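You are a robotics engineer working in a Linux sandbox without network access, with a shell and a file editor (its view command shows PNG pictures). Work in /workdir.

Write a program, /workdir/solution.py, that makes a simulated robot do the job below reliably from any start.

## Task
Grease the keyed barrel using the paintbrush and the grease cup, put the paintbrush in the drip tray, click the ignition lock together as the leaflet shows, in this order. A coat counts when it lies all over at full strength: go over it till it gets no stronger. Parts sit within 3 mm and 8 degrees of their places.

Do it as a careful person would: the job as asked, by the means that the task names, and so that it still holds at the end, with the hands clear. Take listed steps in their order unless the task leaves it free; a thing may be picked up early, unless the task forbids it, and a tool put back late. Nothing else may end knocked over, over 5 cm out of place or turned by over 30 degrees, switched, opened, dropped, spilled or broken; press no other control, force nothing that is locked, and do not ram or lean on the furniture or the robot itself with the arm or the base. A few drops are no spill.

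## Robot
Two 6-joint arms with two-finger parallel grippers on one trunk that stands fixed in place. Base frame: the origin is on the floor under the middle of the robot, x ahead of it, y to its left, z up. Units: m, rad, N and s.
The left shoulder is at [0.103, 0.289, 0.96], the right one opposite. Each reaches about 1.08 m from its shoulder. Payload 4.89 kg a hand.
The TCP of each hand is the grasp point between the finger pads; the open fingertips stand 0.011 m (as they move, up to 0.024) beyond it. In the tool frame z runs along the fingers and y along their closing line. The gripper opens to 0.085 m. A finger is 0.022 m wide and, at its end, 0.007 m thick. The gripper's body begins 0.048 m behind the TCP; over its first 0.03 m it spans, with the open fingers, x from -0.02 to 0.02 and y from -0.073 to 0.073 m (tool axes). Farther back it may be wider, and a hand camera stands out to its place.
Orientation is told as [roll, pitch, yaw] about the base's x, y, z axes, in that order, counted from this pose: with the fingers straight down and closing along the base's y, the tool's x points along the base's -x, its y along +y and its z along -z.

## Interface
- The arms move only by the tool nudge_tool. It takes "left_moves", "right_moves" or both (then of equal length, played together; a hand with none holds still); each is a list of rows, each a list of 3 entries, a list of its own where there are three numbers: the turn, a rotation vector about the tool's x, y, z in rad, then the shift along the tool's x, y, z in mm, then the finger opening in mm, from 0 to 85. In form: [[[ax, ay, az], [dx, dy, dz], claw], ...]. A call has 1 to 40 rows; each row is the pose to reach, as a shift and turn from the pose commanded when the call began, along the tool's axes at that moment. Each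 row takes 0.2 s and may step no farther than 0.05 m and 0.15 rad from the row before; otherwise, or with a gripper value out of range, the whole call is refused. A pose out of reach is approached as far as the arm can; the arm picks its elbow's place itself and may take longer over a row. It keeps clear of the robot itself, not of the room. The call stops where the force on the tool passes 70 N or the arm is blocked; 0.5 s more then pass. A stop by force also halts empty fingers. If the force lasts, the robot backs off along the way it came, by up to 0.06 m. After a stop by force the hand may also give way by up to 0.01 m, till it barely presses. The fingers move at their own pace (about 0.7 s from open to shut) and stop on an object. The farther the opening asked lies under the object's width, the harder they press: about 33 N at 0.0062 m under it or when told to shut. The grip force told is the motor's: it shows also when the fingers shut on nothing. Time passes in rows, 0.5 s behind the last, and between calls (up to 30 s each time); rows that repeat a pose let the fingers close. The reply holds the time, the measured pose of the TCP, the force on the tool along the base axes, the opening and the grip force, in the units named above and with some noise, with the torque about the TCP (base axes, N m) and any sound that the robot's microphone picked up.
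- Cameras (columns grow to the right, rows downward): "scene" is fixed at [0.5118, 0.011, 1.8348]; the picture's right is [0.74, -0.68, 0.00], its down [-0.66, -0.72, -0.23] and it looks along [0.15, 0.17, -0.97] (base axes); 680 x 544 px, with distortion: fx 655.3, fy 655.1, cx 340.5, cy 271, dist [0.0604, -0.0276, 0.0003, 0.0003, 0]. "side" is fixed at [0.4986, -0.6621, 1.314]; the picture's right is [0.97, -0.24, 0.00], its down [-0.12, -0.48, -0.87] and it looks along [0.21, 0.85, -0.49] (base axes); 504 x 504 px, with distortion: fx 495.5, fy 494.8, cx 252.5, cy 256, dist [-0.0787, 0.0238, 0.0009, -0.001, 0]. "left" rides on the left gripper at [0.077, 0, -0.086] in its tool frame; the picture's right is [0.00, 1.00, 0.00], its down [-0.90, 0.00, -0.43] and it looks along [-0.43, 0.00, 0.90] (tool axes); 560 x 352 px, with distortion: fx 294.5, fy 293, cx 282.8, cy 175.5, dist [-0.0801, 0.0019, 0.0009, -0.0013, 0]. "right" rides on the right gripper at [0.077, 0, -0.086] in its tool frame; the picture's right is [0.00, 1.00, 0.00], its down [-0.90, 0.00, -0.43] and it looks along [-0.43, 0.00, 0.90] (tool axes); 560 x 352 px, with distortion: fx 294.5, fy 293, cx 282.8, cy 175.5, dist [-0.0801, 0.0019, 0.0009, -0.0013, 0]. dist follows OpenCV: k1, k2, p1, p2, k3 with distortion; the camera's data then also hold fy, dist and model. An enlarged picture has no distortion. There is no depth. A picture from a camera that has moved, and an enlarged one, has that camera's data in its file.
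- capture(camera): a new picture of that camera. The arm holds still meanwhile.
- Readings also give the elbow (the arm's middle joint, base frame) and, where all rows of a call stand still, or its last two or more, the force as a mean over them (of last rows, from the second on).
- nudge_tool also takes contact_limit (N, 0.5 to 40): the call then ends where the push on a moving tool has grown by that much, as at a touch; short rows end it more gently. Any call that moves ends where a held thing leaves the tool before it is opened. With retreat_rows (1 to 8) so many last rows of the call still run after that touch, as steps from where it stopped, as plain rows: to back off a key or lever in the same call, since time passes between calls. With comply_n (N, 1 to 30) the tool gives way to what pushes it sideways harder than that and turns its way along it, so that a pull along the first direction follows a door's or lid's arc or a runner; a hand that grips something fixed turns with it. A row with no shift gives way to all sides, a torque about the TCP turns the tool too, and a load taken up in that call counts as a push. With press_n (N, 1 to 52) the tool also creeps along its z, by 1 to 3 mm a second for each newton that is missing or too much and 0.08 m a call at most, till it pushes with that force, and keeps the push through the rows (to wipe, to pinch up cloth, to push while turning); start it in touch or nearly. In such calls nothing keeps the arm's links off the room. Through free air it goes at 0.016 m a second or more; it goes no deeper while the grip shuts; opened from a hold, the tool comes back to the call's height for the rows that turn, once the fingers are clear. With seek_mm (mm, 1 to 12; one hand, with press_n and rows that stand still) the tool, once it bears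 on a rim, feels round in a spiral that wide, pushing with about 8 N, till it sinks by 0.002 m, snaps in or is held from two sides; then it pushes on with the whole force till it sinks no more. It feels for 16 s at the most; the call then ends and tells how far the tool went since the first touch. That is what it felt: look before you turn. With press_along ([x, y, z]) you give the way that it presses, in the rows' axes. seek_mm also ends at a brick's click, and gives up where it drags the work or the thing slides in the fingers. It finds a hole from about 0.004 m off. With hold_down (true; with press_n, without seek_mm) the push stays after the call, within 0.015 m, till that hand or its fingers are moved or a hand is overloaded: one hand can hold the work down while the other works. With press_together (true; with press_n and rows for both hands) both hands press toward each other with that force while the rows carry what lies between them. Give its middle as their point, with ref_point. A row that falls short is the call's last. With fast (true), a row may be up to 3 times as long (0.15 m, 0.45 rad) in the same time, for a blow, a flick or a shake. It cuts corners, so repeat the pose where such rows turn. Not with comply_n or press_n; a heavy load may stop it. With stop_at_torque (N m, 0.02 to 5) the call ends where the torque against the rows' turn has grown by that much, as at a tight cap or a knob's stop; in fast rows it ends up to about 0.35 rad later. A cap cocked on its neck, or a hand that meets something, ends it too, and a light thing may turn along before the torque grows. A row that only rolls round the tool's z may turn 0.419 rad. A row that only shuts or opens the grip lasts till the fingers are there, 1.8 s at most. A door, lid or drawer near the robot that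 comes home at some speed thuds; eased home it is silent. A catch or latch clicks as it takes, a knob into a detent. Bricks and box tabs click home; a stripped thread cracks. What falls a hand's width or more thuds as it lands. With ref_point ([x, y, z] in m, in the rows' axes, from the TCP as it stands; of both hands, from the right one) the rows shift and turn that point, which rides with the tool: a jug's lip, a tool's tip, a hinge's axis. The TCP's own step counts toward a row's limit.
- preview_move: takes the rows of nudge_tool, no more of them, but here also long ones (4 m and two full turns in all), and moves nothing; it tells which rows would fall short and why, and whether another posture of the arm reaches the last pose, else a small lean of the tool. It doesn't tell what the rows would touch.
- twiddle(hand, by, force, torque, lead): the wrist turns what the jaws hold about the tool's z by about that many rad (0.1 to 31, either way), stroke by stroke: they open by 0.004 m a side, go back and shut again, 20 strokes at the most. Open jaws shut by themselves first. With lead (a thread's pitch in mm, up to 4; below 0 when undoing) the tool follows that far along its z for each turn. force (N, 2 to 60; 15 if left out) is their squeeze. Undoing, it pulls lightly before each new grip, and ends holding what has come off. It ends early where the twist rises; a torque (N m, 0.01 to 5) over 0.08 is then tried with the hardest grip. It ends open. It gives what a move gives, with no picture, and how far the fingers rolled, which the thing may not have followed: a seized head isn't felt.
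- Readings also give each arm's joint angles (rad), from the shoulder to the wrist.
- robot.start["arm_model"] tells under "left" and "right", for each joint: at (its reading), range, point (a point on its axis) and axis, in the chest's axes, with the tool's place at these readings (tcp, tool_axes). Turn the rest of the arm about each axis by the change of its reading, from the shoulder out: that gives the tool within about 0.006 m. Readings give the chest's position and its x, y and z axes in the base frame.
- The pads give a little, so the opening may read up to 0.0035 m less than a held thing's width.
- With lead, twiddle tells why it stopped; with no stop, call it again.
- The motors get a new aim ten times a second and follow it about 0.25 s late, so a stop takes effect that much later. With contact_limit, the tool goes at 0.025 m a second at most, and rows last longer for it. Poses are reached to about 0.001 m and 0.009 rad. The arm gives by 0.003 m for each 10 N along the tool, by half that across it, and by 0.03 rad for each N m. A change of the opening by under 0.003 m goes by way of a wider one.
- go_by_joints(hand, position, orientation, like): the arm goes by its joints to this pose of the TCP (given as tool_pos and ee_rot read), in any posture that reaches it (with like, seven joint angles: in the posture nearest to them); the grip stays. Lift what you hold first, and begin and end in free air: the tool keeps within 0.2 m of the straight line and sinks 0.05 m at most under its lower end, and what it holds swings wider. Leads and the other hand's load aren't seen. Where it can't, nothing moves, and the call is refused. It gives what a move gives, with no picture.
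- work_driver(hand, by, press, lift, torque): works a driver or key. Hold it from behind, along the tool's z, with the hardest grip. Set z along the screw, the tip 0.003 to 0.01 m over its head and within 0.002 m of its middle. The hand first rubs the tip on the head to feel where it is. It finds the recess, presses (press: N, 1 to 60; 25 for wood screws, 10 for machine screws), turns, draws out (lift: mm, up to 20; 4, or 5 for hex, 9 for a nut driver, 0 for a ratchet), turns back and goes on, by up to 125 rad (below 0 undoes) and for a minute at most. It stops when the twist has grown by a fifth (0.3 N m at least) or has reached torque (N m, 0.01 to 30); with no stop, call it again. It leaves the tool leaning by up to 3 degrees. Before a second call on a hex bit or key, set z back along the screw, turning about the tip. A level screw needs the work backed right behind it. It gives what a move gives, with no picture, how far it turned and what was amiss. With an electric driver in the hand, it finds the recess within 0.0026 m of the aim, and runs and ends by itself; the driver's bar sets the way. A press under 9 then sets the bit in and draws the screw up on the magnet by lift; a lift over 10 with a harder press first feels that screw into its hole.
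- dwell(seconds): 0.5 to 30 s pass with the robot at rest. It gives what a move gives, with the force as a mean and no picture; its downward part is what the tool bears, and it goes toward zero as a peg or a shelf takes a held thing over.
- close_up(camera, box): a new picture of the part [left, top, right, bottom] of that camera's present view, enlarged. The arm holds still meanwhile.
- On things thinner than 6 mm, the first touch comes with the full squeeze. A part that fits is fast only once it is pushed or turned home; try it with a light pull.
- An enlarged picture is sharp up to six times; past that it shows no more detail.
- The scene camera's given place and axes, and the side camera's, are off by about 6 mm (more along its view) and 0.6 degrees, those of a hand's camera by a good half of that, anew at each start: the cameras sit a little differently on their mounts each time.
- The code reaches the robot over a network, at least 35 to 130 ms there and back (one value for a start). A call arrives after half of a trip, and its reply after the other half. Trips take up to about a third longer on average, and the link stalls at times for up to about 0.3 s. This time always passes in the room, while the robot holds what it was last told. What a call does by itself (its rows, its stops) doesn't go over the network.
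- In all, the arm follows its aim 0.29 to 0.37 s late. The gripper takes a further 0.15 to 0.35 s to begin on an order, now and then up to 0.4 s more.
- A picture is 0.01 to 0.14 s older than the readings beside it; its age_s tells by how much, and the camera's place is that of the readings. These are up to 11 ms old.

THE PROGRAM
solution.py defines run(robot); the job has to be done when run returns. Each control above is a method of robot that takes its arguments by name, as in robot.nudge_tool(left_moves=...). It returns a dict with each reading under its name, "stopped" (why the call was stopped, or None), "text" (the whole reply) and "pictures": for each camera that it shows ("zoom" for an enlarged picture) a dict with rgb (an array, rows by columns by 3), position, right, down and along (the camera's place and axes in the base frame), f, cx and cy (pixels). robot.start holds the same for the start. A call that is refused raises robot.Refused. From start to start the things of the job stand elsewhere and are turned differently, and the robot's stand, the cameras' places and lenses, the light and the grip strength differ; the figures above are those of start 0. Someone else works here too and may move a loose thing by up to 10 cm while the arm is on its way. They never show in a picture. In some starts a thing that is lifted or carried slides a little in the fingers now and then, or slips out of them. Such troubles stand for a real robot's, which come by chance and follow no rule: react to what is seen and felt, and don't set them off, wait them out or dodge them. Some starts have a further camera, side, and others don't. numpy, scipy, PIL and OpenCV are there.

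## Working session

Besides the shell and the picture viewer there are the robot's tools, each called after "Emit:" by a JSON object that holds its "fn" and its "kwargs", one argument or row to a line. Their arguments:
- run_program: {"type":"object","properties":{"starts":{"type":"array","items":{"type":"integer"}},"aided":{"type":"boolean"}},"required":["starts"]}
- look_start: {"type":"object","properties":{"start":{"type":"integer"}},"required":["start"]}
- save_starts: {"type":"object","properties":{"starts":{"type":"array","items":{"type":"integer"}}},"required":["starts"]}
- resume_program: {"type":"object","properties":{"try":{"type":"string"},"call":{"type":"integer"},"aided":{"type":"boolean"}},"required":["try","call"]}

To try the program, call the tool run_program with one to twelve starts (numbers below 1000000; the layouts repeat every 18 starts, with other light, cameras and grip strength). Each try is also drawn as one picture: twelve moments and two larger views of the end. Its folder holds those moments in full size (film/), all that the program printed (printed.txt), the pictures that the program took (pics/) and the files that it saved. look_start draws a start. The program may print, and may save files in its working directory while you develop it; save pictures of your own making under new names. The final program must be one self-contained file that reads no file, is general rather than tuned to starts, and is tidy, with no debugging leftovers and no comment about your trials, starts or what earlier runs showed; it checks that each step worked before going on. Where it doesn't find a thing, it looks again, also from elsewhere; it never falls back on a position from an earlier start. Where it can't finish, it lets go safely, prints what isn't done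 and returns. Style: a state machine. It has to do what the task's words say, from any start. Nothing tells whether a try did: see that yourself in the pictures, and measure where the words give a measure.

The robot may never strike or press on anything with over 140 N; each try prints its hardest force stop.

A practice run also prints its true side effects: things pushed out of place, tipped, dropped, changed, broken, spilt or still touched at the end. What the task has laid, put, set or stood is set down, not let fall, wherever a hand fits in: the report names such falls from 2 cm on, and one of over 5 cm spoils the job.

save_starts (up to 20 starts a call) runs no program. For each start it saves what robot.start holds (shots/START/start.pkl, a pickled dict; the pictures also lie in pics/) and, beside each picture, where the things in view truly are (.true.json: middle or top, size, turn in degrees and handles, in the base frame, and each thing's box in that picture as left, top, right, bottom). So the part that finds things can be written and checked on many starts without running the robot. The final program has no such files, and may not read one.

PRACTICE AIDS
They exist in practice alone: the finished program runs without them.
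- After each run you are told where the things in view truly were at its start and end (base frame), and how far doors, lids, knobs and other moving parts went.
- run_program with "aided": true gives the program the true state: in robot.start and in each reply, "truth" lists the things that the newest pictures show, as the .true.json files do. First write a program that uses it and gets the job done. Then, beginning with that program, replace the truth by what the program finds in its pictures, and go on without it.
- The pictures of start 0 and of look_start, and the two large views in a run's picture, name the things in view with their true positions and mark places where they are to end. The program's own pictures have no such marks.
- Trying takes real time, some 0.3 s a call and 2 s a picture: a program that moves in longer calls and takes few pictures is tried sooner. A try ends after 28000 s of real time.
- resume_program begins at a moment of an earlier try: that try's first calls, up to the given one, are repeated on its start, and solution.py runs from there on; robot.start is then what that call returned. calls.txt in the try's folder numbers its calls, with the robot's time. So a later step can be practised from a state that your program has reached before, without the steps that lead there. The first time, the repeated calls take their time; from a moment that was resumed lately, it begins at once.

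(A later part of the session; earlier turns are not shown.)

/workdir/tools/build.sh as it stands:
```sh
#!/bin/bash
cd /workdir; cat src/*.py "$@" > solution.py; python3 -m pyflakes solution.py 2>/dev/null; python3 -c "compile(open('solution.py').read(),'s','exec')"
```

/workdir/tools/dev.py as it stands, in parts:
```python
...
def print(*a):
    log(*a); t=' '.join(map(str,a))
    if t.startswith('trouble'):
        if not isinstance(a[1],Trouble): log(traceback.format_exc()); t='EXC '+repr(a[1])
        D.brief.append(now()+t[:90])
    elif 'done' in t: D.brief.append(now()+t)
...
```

Emit:
{"fn": "run_program", "kwargs": {
  "starts": [128,129,131,134,135,136,137,138,139,140,141,142]
}}

```text
start 128: the program ran to its end; ended at 893 s after 419 calls; force stops 0; side effects: none; picture: runs/035_start128/film.png
truly, at the start (base frame, m): paintbrush middle [0.691, -0.144, 0.765], turned 90.0 degrees; keyed barrel middle [0.647, 0.075, 0.77], turned -141.0 degrees; grease cup middle [0.808, -0.236, 0.766], turned -142.0 degrees; drip tray top [0.931, -0.12, 0.744], turned 93.0 degrees; switch base middle [0.655, 0.233, 0.752], turned 49.0 degrees; contact rotor middle [0.924, 0.086, 0.749], turned 7.0 degrees; detent ring middle [0.863, 0.218, 0.75], turned -159.0 degrees; ignition housing middle [0.822, 0.125, 0.769], turned 179.0 degrees; face cap middle [0.666, -0.165, 0.752], turned 18.0 degrees
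truly, at the end (base frame, m): paintbrush middle [0.936, -0.12, 0.748], turned 93.0 degrees; keyed barrel middle [0.816, -0.067, 0.808], turned -89.0 degrees; grease cup middle [0.808, -0.236, 0.766], turned -142.0 degrees; drip tray top [0.932, -0.12, 0.744], turned 93.0 degrees; switch base middle [0.809, -0.067, 0.762], turned -90.0 degrees; contact rotor middle [0.816, -0.067, 0.773], turned 45.0 degrees; detent ring middle [0.816, -0.067, 0.778], turned 108.0 degrees; ignition housing middle [0.816, -0.067, 0.79], turned -89.0 degrees; face cap middle [0.816, -0.067, 0.808], turned 31.0 degrees
    0 s  ORIENT
   46 s  SURVEY
  205 s  MAKE_READY
  205 s  TAKE_BRUSH
  242 s  TAKE_BARREL
  257 s  GREASE
  308 s  GREASE
  354 s  GREASE
  416 s  GREASE
  463 s  STOW_BRUSH
  477 s  STAND_BARREL
  506 s  SURVEY
  547 s  FIT_PART
  588 s  SURVEY
  602 s  FIT_PART
  646 s  SURVEY
  657 s  FIT_PART
  696 s  SURVEY
  710 s  FIT_PART
  752 s  SURVEY
  766 s  FIT_PART
  819 s  SURVEY
  832 s  FIT_PART
  878 s  SURVEY
the job is done

start 129: the program ran to its end; ended at 1700 s after 763 calls; force stops 0; side effects: none; picture: runs/035_start129/film.png
truly, at the start (base frame, m): paintbrush middle [0.691, 0.006, 0.765], turned 90.0 degrees; keyed barrel middle [0.933, 0.249, 0.77], turned -116.0 degrees; grease cup middle [0.806, -0.107, 0.766], turned -90.0 degrees; drip tray top [0.918, -0.007, 0.744], turned -90.0 degrees; switch base middle [0.638, -0.018, 0.752], turned -167.0 degrees; contact rotor middle [0.832, -0.057, 0.751], turned -8.0 degrees; detent ring middle [0.638, 0.188, 0.744], turned 150.0 degrees; ignition housing middle [0.659, 0.306, 0.761], turned 52.0 degrees; face cap middle [0.76, 0.106, 0.751], turned -177.0 degrees
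truly, at the end (base frame, m): paintbrush middle [0.921, -0.005, 0.747], turned 93.0 degrees; keyed barrel middle [0.816, 0.084, 0.808], turned -89.0 degrees; grease cup middle [0.806, -0.107, 0.766], turned -90.0 degrees; drip tray top [0.914, -0.007, 0.744], turned -89.0 degrees; switch base middle [0.808, 0.084, 0.762], turned -89.0 degrees; contact rotor middle [0.816, 0.084, 0.773], turned -58.0 degrees; detent ring middle [0.816, 0.084, 0.778], turned 44.0 degrees; ignition housing middle [0.816, 0.084, 0.79], turned 91.0 degrees; face cap middle [0.816, 0.084, 0.808], turned 123.0 degrees
    0 s  ORIENT
   42 s  SURVEY
  222 s  MAKE_READY
  222 s  TAKE_BRUSH
  255 s  TAKE_BARREL
  268 s  GREASE
trouble: the keyed barrel slipped out of the left hand
  273 s  RECOVER
  290 s  SURVEY
  377 s  MAKE_READY
  377 s  TAKE_BRUSH
  396 s  TAKE_BARREL
  408 s  GREASE
  453 s  GREASE
trouble: the keyed barrel slipped out of the left hand
  483 s  RECOVER
  506 s  SURVEY
  539 s  MAKE_READY
  605 s  TAKE_BRUSH
  635 s  TAKE_BARREL
  646 s  GREASE
trouble: the keyed barrel slipped out of the left hand
  650 s  RECOVER
  668 s  SURVEY
  702 s  MAKE_READY
  761 s  TAKE_BRUSH
  779 s  TAKE_BARREL
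  790 s  GREASE
  852 s  GREASE
  896 s  GREASE
trouble: the keyed barrel slipped out of the left hand
  927 s  RECOVER
  950 s  SURVEY
 1026 s  MAKE_READY
 1026 s  TAKE_BRUSH
 1044 s  TAKE_BARREL
 1057 s  GREASE
 1074 s  STOW_BRUSH
 1089 s  STAND_BARREL
trouble: the keyed barrel slipped out of the left hand
 1094 s  RECOVER
 1097 s  SURVEY
 1195 s  FIT_PART
 1248 s  SURVEY
 1261 s  FIT_PART
 1426 s  SURVEY
 1440 s  FIT_PART
 1482 s  SURVEY
 1493 s  FIT_PART
trouble: the ignition housing slipped out of the left hand
 1509 s  RECOVER
 1512 s  SURVEY
 1531 s  FIT_PART
 1568 s  SURVEY
 1580 s  FIT_PART
 1633 s  SURVEY
 1645 s  FIT_PART
 1688 s  SURVEY
the job is done

start 131: the program ran to its end; ended at 1217 s after 563 calls; force stops 0; side effects: none; picture: runs/035_start131/film.png
truly, at the start (base frame, m): paintbrush middle [0.641, -0.094, 0.765], turned 90.0 degrees; keyed barrel middle [0.756, -0.008, 0.764], turned -9.0 degrees; grease cup middle [0.724, -0.212, 0.766], turned -95.0 degrees; drip tray top [0.865, -0.105, 0.744], turned -91.0 degrees; switch base middle [0.733, 0.107, 0.76], turned 58.0 degrees; contact rotor middle [0.792, -0.097, 0.751], turned -1.0 degrees; detent ring middle [0.596, 0.084, 0.744], turned -12.0 degrees; ignition housing middle [0.619, 0.267, 0.761], turned -175.0 degrees; face cap middle [0.884, 0.164, 0.745], turned 9.0 degrees
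truly, at the end (base frame, m): paintbrush middle [0.861, -0.102, 0.747], turned 89.0 degrees; keyed barrel middle [0.766, -0.017, 0.808], turned 88.0 degrees; grease cup middle [0.724, -0.212, 0.766], turned -95.0 degrees; drip tray top [0.866, -0.105, 0.744], turned -91.0 degrees; switch base middle [0.759, -0.017, 0.762], turned -90.0 degrees; contact rotor middle [0.767, -0.017, 0.773], turned 50.0 degrees; detent ring middle [0.767, -0.017, 0.778], turned -60.0 degrees; ignition housing middle [0.766, -0.017, 0.79], turned 90.0 degrees; face cap middle [0.766, -0.017, 0.808], turned -14.0 degrees
    0 s  ORIENT
   47 s  SURVEY
  163 s  MAKE_READY
trouble: the keyed barrel slipped out of the left hand
  199 s  RECOVER
  201 s  SURVEY
  222 s  MAKE_READY
  296 s  TAKE_BRUSH
  329 s  TAKE_BARREL
  345 s  GREASE
  397 s  GREASE
trouble: the keyed barrel slipped out of the left hand
  437 s  RECOVER
  460 s  SURVEY
  499 s  MAKE_READY
  567 s  TAKE_BRUSH
  600 s  TAKE_BARREL
  614 s  GREASE
  680 s  GREASE
  728 s  STOW_BRUSH
  744 s  STAND_BARREL
  770 s  SURVEY
  810 s  FIT_PART
  851 s  SURVEY
  864 s  FIT_PART
  972 s  SURVEY
  985 s  FIT_PART
 1030 s  SURVEY
 1043 s  FIT_PART
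 1086 s  SURVEY
 1098 s  FIT_PART
 1147 s  SURVEY
 1159 s  FIT_PART
 1202 s  SURVEY
the job is done

start 134: the program ran to its end; ended at 1527 s after 755 calls; force stops 0; side effects: none; picture: runs/035_start134/film.png
truly, at the start (base frame, m): paintbrush middle [0.491, -0.044, 0.765], turned 90.0 degrees; keyed barrel middle [0.722, 0.178, 0.77], turned -37.0 degrees; grease cup middle [0.586, -0.142, 0.766], turned -65.0 degrees; drip tray top [0.724, -0.045, 0.744], turned -89.0 degrees; switch base middle [0.563, 0.097, 0.761], turned 68.0 degrees; contact rotor middle [0.454, 0.209, 0.749], turned 153.0 degrees; detent ring middle [0.657, 0.086, 0.75], turned -118.0 degrees; ignition housing middle [0.471, 0.298, 0.761], turned 175.0 degrees; face cap middle [0.632, -0.026, 0.755], turned 134.0 degrees; black lever middle [0.716, 0.351, 0.759], turned -90.0 degrees
truly, at the end (base frame, m): paintbrush middle [0.725, -0.044, 0.747], turned 91.0 degrees; keyed barrel middle [0.617, 0.033, 0.808], turned -91.0 degrees; grease cup middle [0.586, -0.142, 0.766], turned -65.0 degrees; drip tray top [0.724, -0.045, 0.744], turned -89.0 degrees; switch base middle [0.609, 0.033, 0.762], turned -90.0 degrees; contact rotor middle [0.617, 0.033, 0.773], turned 133.0 degrees; detent ring middle [0.617, 0.033, 0.778], turned -42.0 degrees; ignition housing middle [0.617, 0.033, 0.79], turned 90.0 degrees; face cap middle [0.617, 0.033, 0.808], turned 59.0 degrees; white lever middle [0.716, 0.427, 0.759], turned -90.0 degrees
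    0 s  ORIENT
   45 s  SURVEY
  167 s  MAKE_READY
  167 s  TAKE_BRUSH
  199 s  TAKE_BARREL
  212 s  GREASE
trouble: the keyed barrel slipped out of the left hand
  247 s  RECOVER
  269 s  SURVEY
  307 s  MAKE_READY
  385 s  TAKE_BRUSH
  405 s  TAKE_BARREL
  418 s  GREASE
  481 s  GREASE
trouble: the keyed barrel slipped out of the left hand
  535 s  RECOVER
  558 s  SURVEY
  589 s  MAKE_READY
trouble: the keyed barrel is no longer where it was
  605 s  RECOVER
  608 s  SURVEY
  628 s  MAKE_READY
trouble: the keyed barrel slipped out of the left hand
  654 s  RECOVER
  656 s  SURVEY
  674 s  MAKE_READY
  738 s  TAKE_BRUSH
  757 s  TAKE_BARREL
  769 s  GREASE
trouble: the keyed barrel slipped out of the left hand
  789 s  RECOVER
  806 s  SURVEY
  848 s  MAKE_READY
  848 s  TAKE_BRUSH
  867 s  TAKE_BARREL
  880 s  GREASE
  940 s  GREASE
 1007 s  STOW_BRUSH
 1025 s  STAND_BARREL
 1051 s  SURVEY
 1096 s  FIT_PART
 1143 s  SURVEY
 1156 s  FIT_PART
 1207 s  SURVEY
 1220 s  FIT_PART
trouble: the left hand did not get hold of the detent ring
 1246 s  RECOVER
 1249 s  SURVEY
 1270 s  FIT_PART
 1316 s  SURVEY
 1331 s  FIT_PART
 1378 s  SURVEY
 1393 s  FIT_PART
 1450 s  SURVEY
 1465 s  FIT_PART
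 1513 s  SURVEY
the job is done

start 135: the program ran to its end; ended at 1793 s after 809 calls; force stops 0; side effects: none; picture: runs/035_start135/film.png
truly, at the start (base frame, m): paintbrush middle [0.691, -0.094, 0.765], turned 90.0 degrees; keyed barrel middle [0.883, 0.173, 0.778], turned -76.0 degrees; grease cup middle [0.773, -0.21, 0.766], turned -23.0 degrees; drip tray top [0.918, -0.107, 0.744], turned -90.0 degrees; switch base middle [0.681, 0.205, 0.752], turned 2.0 degrees; contact rotor middle [0.836, -0.096, 0.751], turned 7.0 degrees; detent ring middle [0.729, -0.028, 0.744], turned -132.0 degrees; ignition housing middle [0.634, 0.087, 0.761], turned 157.0 degrees; face cap middle [0.769, 0.237, 0.749], turned 29.0 degrees
truly, at the end (base frame, m): paintbrush middle [0.919, -0.105, 0.747], turned 90.0 degrees; keyed barrel middle [0.816, -0.017, 0.808], turned -92.0 degrees; grease cup middle [0.773, -0.21, 0.766], turned -23.0 degrees; drip tray top [0.917, -0.107, 0.744], turned -90.0 degrees; switch base middle [0.809, -0.017, 0.762], turned -92.0 degrees; contact rotor middle [0.816, -0.017, 0.773], turned 62.0 degrees; detent ring middle [0.816, -0.018, 0.778], turned 140.0 degrees; ignition housing middle [0.816, -0.017, 0.79], turned 88.0 degrees; face cap middle [0.816, -0.017, 0.808], turned -92.0 degrees
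    0 s  ORIENT
   48 s  SURVEY
  202 s  MAKE_READY
  202 s  TAKE_BRUSH
  233 s  TAKE_BARREL
  247 s  GREASE
trouble: the keyed barrel slipped out of the left hand
  250 s  RECOVER
  268 s  SURVEY
  317 s  MAKE_READY
  317 s  TAKE_BRUSH
  338 s  TAKE_BARREL
  350 s  GREASE
trouble: the keyed barrel slipped out of the left hand
  385 s  RECOVER
  409 s  SURVEY
  442 s  MAKE_READY
  507 s  TAKE_BRUSH
  526 s  TAKE_BARREL
  540 s  GREASE
  606 s  GREASE
  671 s  GREASE
trouble: the keyed barrel slipped out of the left hand
  701 s  RECOVER
  724 s  SURVEY
  755 s  MAKE_READY
  819 s  TAKE_BRUSH
  852 s  TAKE_BARREL
  865 s  GREASE
  930 s  GREASE
trouble: the keyed barrel slipped out of the left hand
  937 s  RECOVER
  956 s  SURVEY
  998 s  MAKE_READY
  998 s  TAKE_BRUSH
 1018 s  TAKE_BARREL
 1031 s  GREASE
trouble: the keyed barrel slipped out of the left hand
 1048 s  RECOVER
 1065 s  SURVEY
 1108 s  MAKE_READY
 1108 s  TAKE_BRUSH
 1125 s  TAKE_BARREL
 1139 s  GREASE
 1158 s  STOW_BRUSH
 1172 s  STAND_BARREL
 1202 s  SURVEY
 1253 s  FIT_PART
 1300 s  SURVEY
 1311 s  FIT_PART
trouble: the contact rotor slipped out of the right hand
 1407 s  RECOVER
 1410 s  SURVEY
 1431 s  FIT_PART
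 1528 s  SURVEY
 1544 s  FIT_PART
 1590 s  SURVEY
 1604 s  FIT_PART
 1645 s  SURVEY
 1661 s  FIT_PART
 1712 s  SURVEY
 1726 s  FIT_PART
 1776 s  SURVEY
the job is done

start 136: the program ran to its end; ended at 935 s after 437 calls; force stops 0; side effects: none; picture: runs/035_start136/film.png
truly, at the start (base frame, m): paintbrush middle [0.741, -0.044, 0.765], turned 90.0 degrees; keyed barrel middle [0.753, 0.115, 0.77], turned 2.0 degrees; grease cup middle [0.838, -0.165, 0.766], turned -89.0 degrees; drip tray top [0.986, -0.068, 0.744], turned -82.0 degrees; switch base middle [0.673, 0.058, 0.752], turned 145.0 degrees; contact rotor middle [0.736, 0.236, 0.749], turned 7.0 degrees; detent ring middle [0.797, 0.073, 0.744], turned -126.0 degrees; ignition housing middle [1.004, 0.186, 0.761], turned 13.0 degrees; face cap middle [0.879, -0.046, 0.752], turned -144.0 degrees
truly, at the end (base frame, m): paintbrush middle [0.997, -0.068, 0.747], turned 98.0 degrees; keyed barrel middle [0.865, 0.033, 0.808], turned -89.0 degrees; grease cup middle [0.838, -0.165, 0.766], turned -89.0 degrees; drip tray top [0.984, -0.069, 0.744], turned -82.0 degrees; switch base middle [0.858, 0.033, 0.762], turned -89.0 degrees; contact rotor middle [0.865, 0.034, 0.773], turned -4.0 degrees; detent ring middle [0.865, 0.034, 0.778], turned 150.0 degrees; ignition housing middle [0.865, 0.033, 0.79], turned 91.0 degrees; face cap middle [0.865, 0.033, 0.808], turned -161.0 degrees
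    0 s  ORIENT
   48 s  SURVEY
  180 s  MAKE_READY
  180 s  TAKE_BRUSH
  218 s  TAKE_BARREL
  234 s  GREASE
  282 s  GREASE
  328 s  GREASE
  395 s  GREASE
  445 s  STOW_BRUSH
  462 s  STAND_BARREL
  495 s  SURVEY
  539 s  FIT_PART
  586 s  SURVEY
  600 s  FIT_PART
trouble: the left hand did not get hold of the contact rotor
  624 s  RECOVER
  627 s  SURVEY
  645 s  FIT_PART
  682 s  SURVEY
  694 s  FIT_PART
  740 s  SURVEY
  751 s  FIT_PART
  796 s  SURVEY
  810 s  FIT_PART
  861 s  SURVEY
  876 s  FIT_PART
  920 s  SURVEY
the job is done

start 137: the program ran to its end; ended at 1146 s after 529 calls; force stops 0; side effects: none; picture: runs/035_start137/film.png
truly, at the start (base frame, m): paintbrush middle [0.641, -0.044, 0.765], turned 90.0 degrees; keyed barrel middle [0.834, 0.059, 0.757], turned 161.0 degrees; grease cup middle [0.741, -0.149, 0.766], turned 166.0 degrees; drip tray top [0.867, -0.06, 0.744], turned -92.0 degrees; switch base middle [0.729, 0.353, 0.752], turned 125.0 degrees; contact rotor middle [0.9, 0.173, 0.749], turned -13.0 degrees; detent ring middle [0.649, 0.141, 0.744], turned 4.0 degrees; ignition housing middle [0.688, 0.0, 0.761], turned 81.0 degrees; face cap middle [0.671, 0.223, 0.749], turned -117.0 degrees
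truly, at the end (base frame, m): paintbrush middle [0.869, -0.058, 0.747], turned 88.0 degrees; keyed barrel middle [0.765, 0.033, 0.808], turned -88.0 degrees; grease cup middle [0.741, -0.149, 0.766], turned 166.0 degrees; drip tray top [0.866, -0.06, 0.744], turned -92.0 degrees; switch base middle [0.758, 0.033, 0.762], turned -89.0 degrees; contact rotor middle [0.765, 0.033, 0.773], turned -24.0 degrees; detent ring middle [0.765, 0.033, 0.778], turned -44.0 degrees; ignition housing middle [0.765, 0.033, 0.79], turned 92.0 degrees; face cap middle [0.765, 0.033, 0.808], turned -57.0 degrees
    0 s  ORIENT
   43 s  SURVEY
  168 s  MAKE_READY
  294 s  TAKE_BRUSH
  329 s  TAKE_BARREL
  343 s  GREASE
  393 s  GREASE
  440 s  GREASE
  500 s  GREASE
trouble: the keyed barrel slipped out of the left hand
  539 s  RECOVER
  560 s  SURVEY
  595 s  MAKE_READY
  656 s  TAKE_BRUSH
  689 s  TAKE_BARREL
  700 s  GREASE
  722 s  STOW_BRUSH
  738 s  STAND_BARREL
  763 s  SURVEY
  805 s  FIT_PART
  847 s  SURVEY
  858 s  FIT_PART
  897 s  SURVEY
  909 s  FIT_PART
  956 s  SURVEY
  970 s  FIT_PART
 1010 s  SURVEY
 1024 s  FIT_PART
 1075 s  SURVEY
 1086 s  FIT_PART
 1132 s  SURVEY
the job is done

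start 138: the program ran to its end; ended at 965 s after 462 calls; force stops 0; side effects: none; picture: runs/035_start138/film.png
truly, at the start (base frame, m): paintbrush middle [0.691, 0.056, 0.765], turned 90.0 degrees; keyed barrel middle [0.649, 0.227, 0.77], turned 120.0 degrees; grease cup middle [0.813, -0.065, 0.766], turned -90.0 degrees; drip tray top [0.924, 0.041, 0.744], turned -94.0 degrees; switch base middle [0.658, 0.422, 0.752], turned 119.0 degrees; contact rotor middle [0.628, 0.071, 0.749], turned 129.0 degrees; detent ring middle [0.844, 0.195, 0.753], turned 173.0 degrees; ignition housing middle [0.934, 0.258, 0.761], turned 105.0 degrees; face cap middle [0.824, 0.438, 0.745], turned -21.0 degrees
truly, at the end (base frame, m): paintbrush middle [0.927, 0.043, 0.747], turned 90.0 degrees; keyed barrel middle [0.817, 0.133, 0.808], turned 91.0 degrees; grease cup middle [0.813, -0.065, 0.766], turned -90.0 degrees; drip tray top [0.92, 0.041, 0.744], turned -92.0 degrees; switch base middle [0.809, 0.133, 0.762], turned -91.0 degrees; contact rotor middle [0.816, 0.133, 0.773], turned 138.0 degrees; detent ring middle [0.816, 0.133, 0.778], turned 175.0 degrees; ignition housing middle [0.817, 0.133, 0.79], turned 91.0 degrees; face cap middle [0.817, 0.133, 0.808], turned -33.0 degrees
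    0 s  ORIENT
   41 s  SURVEY
  163 s  MAKE_READY
  163 s  TAKE_BRUSH
  197 s  TAKE_BARREL
trouble: the keyed barrel slipped out of the left hand
  210 s  RECOVER
  227 s  SURVEY
  269 s  MAKE_READY
  269 s  TAKE_BRUSH
  289 s  TAKE_BARREL
  300 s  GREASE
  346 s  GREASE
  393 s  GREASE
  455 s  GREASE
  502 s  STOW_BRUSH
  516 s  STAND_BARREL
  541 s  SURVEY
  579 s  FIT_PART
trouble: the switch base is no longer where it was
  589 s  RECOVER
  592 s  SURVEY
  611 s  FIT_PART
trouble: the switch base slipped out of the left hand
  638 s  RECOVER
  640 s  SURVEY
  658 s  FIT_PART
  698 s  SURVEY
  708 s  FIT_PART
  748 s  SURVEY
  762 s  FIT_PART
  800 s  SURVEY
  811 s  FIT_PART
  847 s  SURVEY
  858 s  FIT_PART
  902 s  SURVEY
  913 s  FIT_PART
  953 s  SURVEY
the job is done

start 139: the program ran to its end; ended at 858 s after 405 calls; force stops 0; side effects: none; picture: runs/035_start139/film.png
truly, at the start (base frame, m): paintbrush middle [0.691, -0.144, 0.765], turned 90.0 degrees; keyed barrel middle [0.687, 0.14, 0.77], turned 6.0 degrees; grease cup middle [0.792, -0.237, 0.766], turned -54.0 degrees; drip tray top [0.949, -0.113, 0.744], turned -91.0 degrees; switch base middle [0.794, 0.062, 0.76], turned 11.0 degrees; contact rotor middle [0.648, -0.018, 0.749], turned 83.0 degrees; detent ring middle [0.797, 0.252, 0.744], turned -64.0 degrees; ignition housing middle [0.75, -0.059, 0.766], turned 132.0 degrees; face cap middle [0.633, -0.12, 0.745], turned 49.0 degrees
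truly, at the end (base frame, m): paintbrush middle [0.951, -0.112, 0.747], turned 91.0 degrees; keyed barrel middle [0.815, -0.067, 0.808], turned -92.0 degrees; grease cup middle [0.792, -0.237, 0.766], turned -54.0 degrees; drip tray top [0.945, -0.113, 0.744], turned -89.0 degrees; switch base middle [0.808, -0.067, 0.762], turned -90.0 degrees; contact rotor middle [0.816, -0.067, 0.773], turned 75.0 degrees; detent ring middle [0.816, -0.067, 0.778], turned -94.0 degrees; ignition housing middle [0.815, -0.067, 0.79], turned 89.0 degrees; face cap middle [0.815, -0.067, 0.808], turned -45.0 degrees
    0 s  ORIENT
   46 s  SURVEY
  174 s  MAKE_READY
  174 s  TAKE_BRUSH
  206 s  TAKE_BARREL
  219 s  GREASE
  266 s  GREASE
  313 s  GREASE
  374 s  GREASE
  424 s  STOW_BRUSH
  440 s  STAND_BARREL
  468 s  SURVEY
  516 s  FIT_PART
  561 s  SURVEY
  572 s  FIT_PART
  615 s  SURVEY
  626 s  FIT_PART
  668 s  SURVEY
  680 s  FIT_PART
  720 s  SURVEY
  734 s  FIT_PART
  785 s  SURVEY
  797 s  FIT_PART
  844 s  SURVEY
the job is done

start 140: the program ran to its end; ended at 1362 s after 643 calls; force stops 0; side effects: none; picture: runs/035_start140/film.png
truly, at the start (base frame, m): paintbrush middle [0.741, -0.044, 0.765], turned 90.0 degrees; keyed barrel middle [0.679, 0.185, 0.77], turned 23.0 degrees; grease cup middle [0.841, -0.158, 0.766], turned 78.0 degrees; drip tray top [0.968, -0.057, 0.744], turned -90.0 degrees; switch base middle [0.734, 0.279, 0.752], turned 85.0 degrees; contact rotor middle [0.996, 0.164, 0.749], turned 130.0 degrees; detent ring middle [0.949, 0.257, 0.748], turned 0.0 degrees; ignition housing middle [0.874, 0.184, 0.769], turned -78.0 degrees; face cap middle [0.735, 0.167, 0.745], turned 0.0 degrees
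truly, at the end (base frame, m): paintbrush middle [0.974, -0.054, 0.748], turned 91.0 degrees; keyed barrel middle [0.865, 0.032, 0.808], turned -91.0 degrees; grease cup middle [0.841, -0.158, 0.766], turned 78.0 degrees; drip tray top [0.964, -0.057, 0.744], turned -89.0 degrees; switch base middle [0.858, 0.033, 0.762], turned -91.0 degrees; contact rotor middle [0.865, 0.032, 0.773], turned 134.0 degrees; detent ring middle [0.865, 0.032, 0.778], turned -73.0 degrees; ignition housing middle [0.865, 0.032, 0.79], turned -90.0 degrees; face cap middle [0.865, 0.032, 0.808], turned -72.0 degrees
    0 s  ORIENT
   43 s  SURVEY
  166 s  MAKE_READY
  166 s  TAKE_BRUSH
  199 s  TAKE_BARREL
  214 s  GREASE
  263 s  GREASE
trouble: the keyed barrel slipped out of the left hand
  302 s  RECOVER
  327 s  SURVEY
  370 s  MAKE_READY
  434 s  TAKE_BRUSH
  468 s  TAKE_BARREL
  483 s  GREASE
  547 s  GREASE
  593 s  STOW_BRUSH
  607 s  STAND_BARREL
  634 s  SURVEY
  681 s  FIT_PART
trouble: the switch base slipped out of the left hand
  707 s  RECOVER
  710 s  SURVEY
  747 s  FIT_PART
trouble: the left hand did not get hold of the switch base
  769 s  RECOVER
  771 s  SURVEY
  796 s  FIT_PART
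  853 s  SURVEY
  867 s  FIT_PART
  968 s  SURVEY
  983 s  FIT_PART
trouble: the detent ring slipped out of the left hand
 1065 s  RECOVER
 1068 s  SURVEY
 1086 s  FIT_PART
 1125 s  SURVEY
 1138 s  FIT_PART
trouble: the ignition housing slipped out of the left hand
 1158 s  RECOVER
 1161 s  SURVEY
 1182 s  FIT_PART
 1219 s  SURVEY
 1234 s  FIT_PART
 1288 s  SURVEY
 1300 s  FIT_PART
 1347 s  SURVEY
the job is done

start 141: the program ran to its end; ended at 1829 s after 771 calls; force stops 0; side effects: none; picture: runs/035_start141/film.png
truly, at the start (base frame, m): paintbrush middle [0.591, 0.006, 0.765], turned 90.0 degrees; keyed barrel middle [0.674, 0.126, 0.78], turned 31.0 degrees; grease cup middle [0.706, -0.092, 0.766], turned 34.0 degrees; drip tray top [0.861, 0.029, 0.744], turned -87.0 degrees; switch base middle [0.692, 0.424, 0.752], turned -145.0 degrees; contact rotor middle [0.572, 0.235, 0.749], turned 48.0 degrees; detent ring middle [0.723, 0.352, 0.744], turned -30.0 degrees; ignition housing middle [0.845, 0.254, 0.761], turned -84.0 degrees; face cap middle [0.682, 0.26, 0.753], turned -135.0 degrees
truly, at the end (base frame, m): paintbrush middle [0.858, 0.029, 0.747], turned 90.0 degrees; keyed barrel middle [0.717, 0.083, 0.808], turned 89.0 degrees; grease cup middle [0.706, -0.092, 0.766], turned 34.0 degrees; drip tray top [0.86, 0.029, 0.744], turned -87.0 degrees; switch base middle [0.709, 0.083, 0.762], turned -90.0 degrees; contact rotor middle [0.716, 0.084, 0.773], turned 33.0 degrees; detent ring middle [0.716, 0.084, 0.778], turned -144.0 degrees; ignition housing middle [0.717, 0.083, 0.79], turned -90.0 degrees; face cap middle [0.717, 0.083, 0.808], turned -165.0 degrees
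    0 s  ORIENT
   42 s  SURVEY
  168 s  MAKE_READY
  168 s  TAKE_BARREL
  184 s  TAKE_BRUSH
  217 s  GREASE
  271 s  GREASE
  318 s  GREASE
  383 s  GREASE
  431 s  GREASE
trouble: the keyed barrel slipped out of the left hand
  488 s  RECOVER
  510 s  SURVEY
  542 s  MAKE_READY
trouble: the keyed barrel cannot be taken where it lies
  973 s  RECOVER
  981 s  SURVEY
  996 s  MAKE_READY
trouble: the keyed barrel slipped out of the left hand
 1282 s  RECOVER
 1284 s  SURVEY
 1299 s  MAKE_READY
 1364 s  TAKE_BRUSH
 1384 s  TAKE_BARREL
 1396 s  GREASE
 1416 s  STOW_BRUSH
 1431 s  STAND_BARREL
 1456 s  SURVEY
 1499 s  FIT_PART
 1542 s  SURVEY
 1553 s  FIT_PART
 1596 s  SURVEY
 1610 s  FIT_PART
 1650 s  SURVEY
 1661 s  FIT_PART
 1699 s  SURVEY
 1711 s  FIT_PART
 1761 s  SURVEY
 1772 s  FIT_PART
 1817 s  SURVEY
the job is done

start 142: the program ran to its end; ended at 1044 s after 482 calls; force stops 0; side effects: none; picture: runs/035_start142/film.png
truly, at the start (base frame, m): paintbrush middle [0.641, -0.094, 0.765], turned 90.0 degrees; keyed barrel middle [0.586, -0.191, 0.77], turned 143.0 degrees; grease cup middle [0.762, -0.186, 0.766], turned -69.0 degrees; drip tray top [0.882, -0.112, 0.744], turned -90.0 degrees; switch base middle [0.896, 0.167, 0.752], turned 8.0 degrees; contact rotor middle [0.637, 0.118, 0.749], turned -79.0 degrees; detent ring middle [0.581, 0.008, 0.744], turned -166.0 degrees; ignition housing middle [0.834, 0.09, 0.769], turned 37.0 degrees; face cap middle [0.587, 0.106, 0.745], turned 5.0 degrees
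truly, at the end (base frame, m): paintbrush middle [0.88, -0.112, 0.748], turned 90.0 degrees; keyed barrel middle [0.765, -0.018, 0.808], turned 91.0 degrees; grease cup middle [0.762, -0.186, 0.766], turned -69.0 degrees; drip tray top [0.882, -0.111, 0.744], turned -90.0 degrees; switch base middle [0.758, -0.018, 0.762], turned -90.0 degrees; contact rotor middle [0.765, -0.018, 0.773], turned -101.0 degrees; detent ring middle [0.766, -0.018, 0.778], turned 148.0 degrees; ignition housing middle [0.765, -0.018, 0.79], turned 91.0 degrees; face cap middle [0.765, -0.018, 0.808], turned -14.0 degrees
    0 s  ORIENT
   43 s  SURVEY
  206 s  MAKE_READY
  206 s  TAKE_BARREL
  229 s  TAKE_BRUSH
  261 s  GREASE
  312 s  GREASE
  357 s  GREASE
  418 s  GREASE
  466 s  STOW_BRUSH
  481 s  STAND_BARREL
  508 s  SURVEY
  549 s  FIT_PART
trouble: the switch base slipped out of the left hand
  577 s  RECOVER
  579 s  SURVEY
  602 s  FIT_PART
  653 s  SURVEY
  664 s  FIT_PART
  709 s  SURVEY
  720 s  FIT_PART
trouble: the detent ring slipped out of the right hand
  746 s  RECOVER
  749 s  SURVEY
  767 s  FIT_PART
  808 s  SURVEY
  820 s  FIT_PART
  858 s  SURVEY
  870 s  FIT_PART
trouble: the face cap slipped out of the right hand
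  895 s  RECOVER
  897 s  SURVEY
  916 s  FIT_PART
  970 s  SURVEY
  984 s  FIT_PART
 1029 s  SURVEY
the job is done
```

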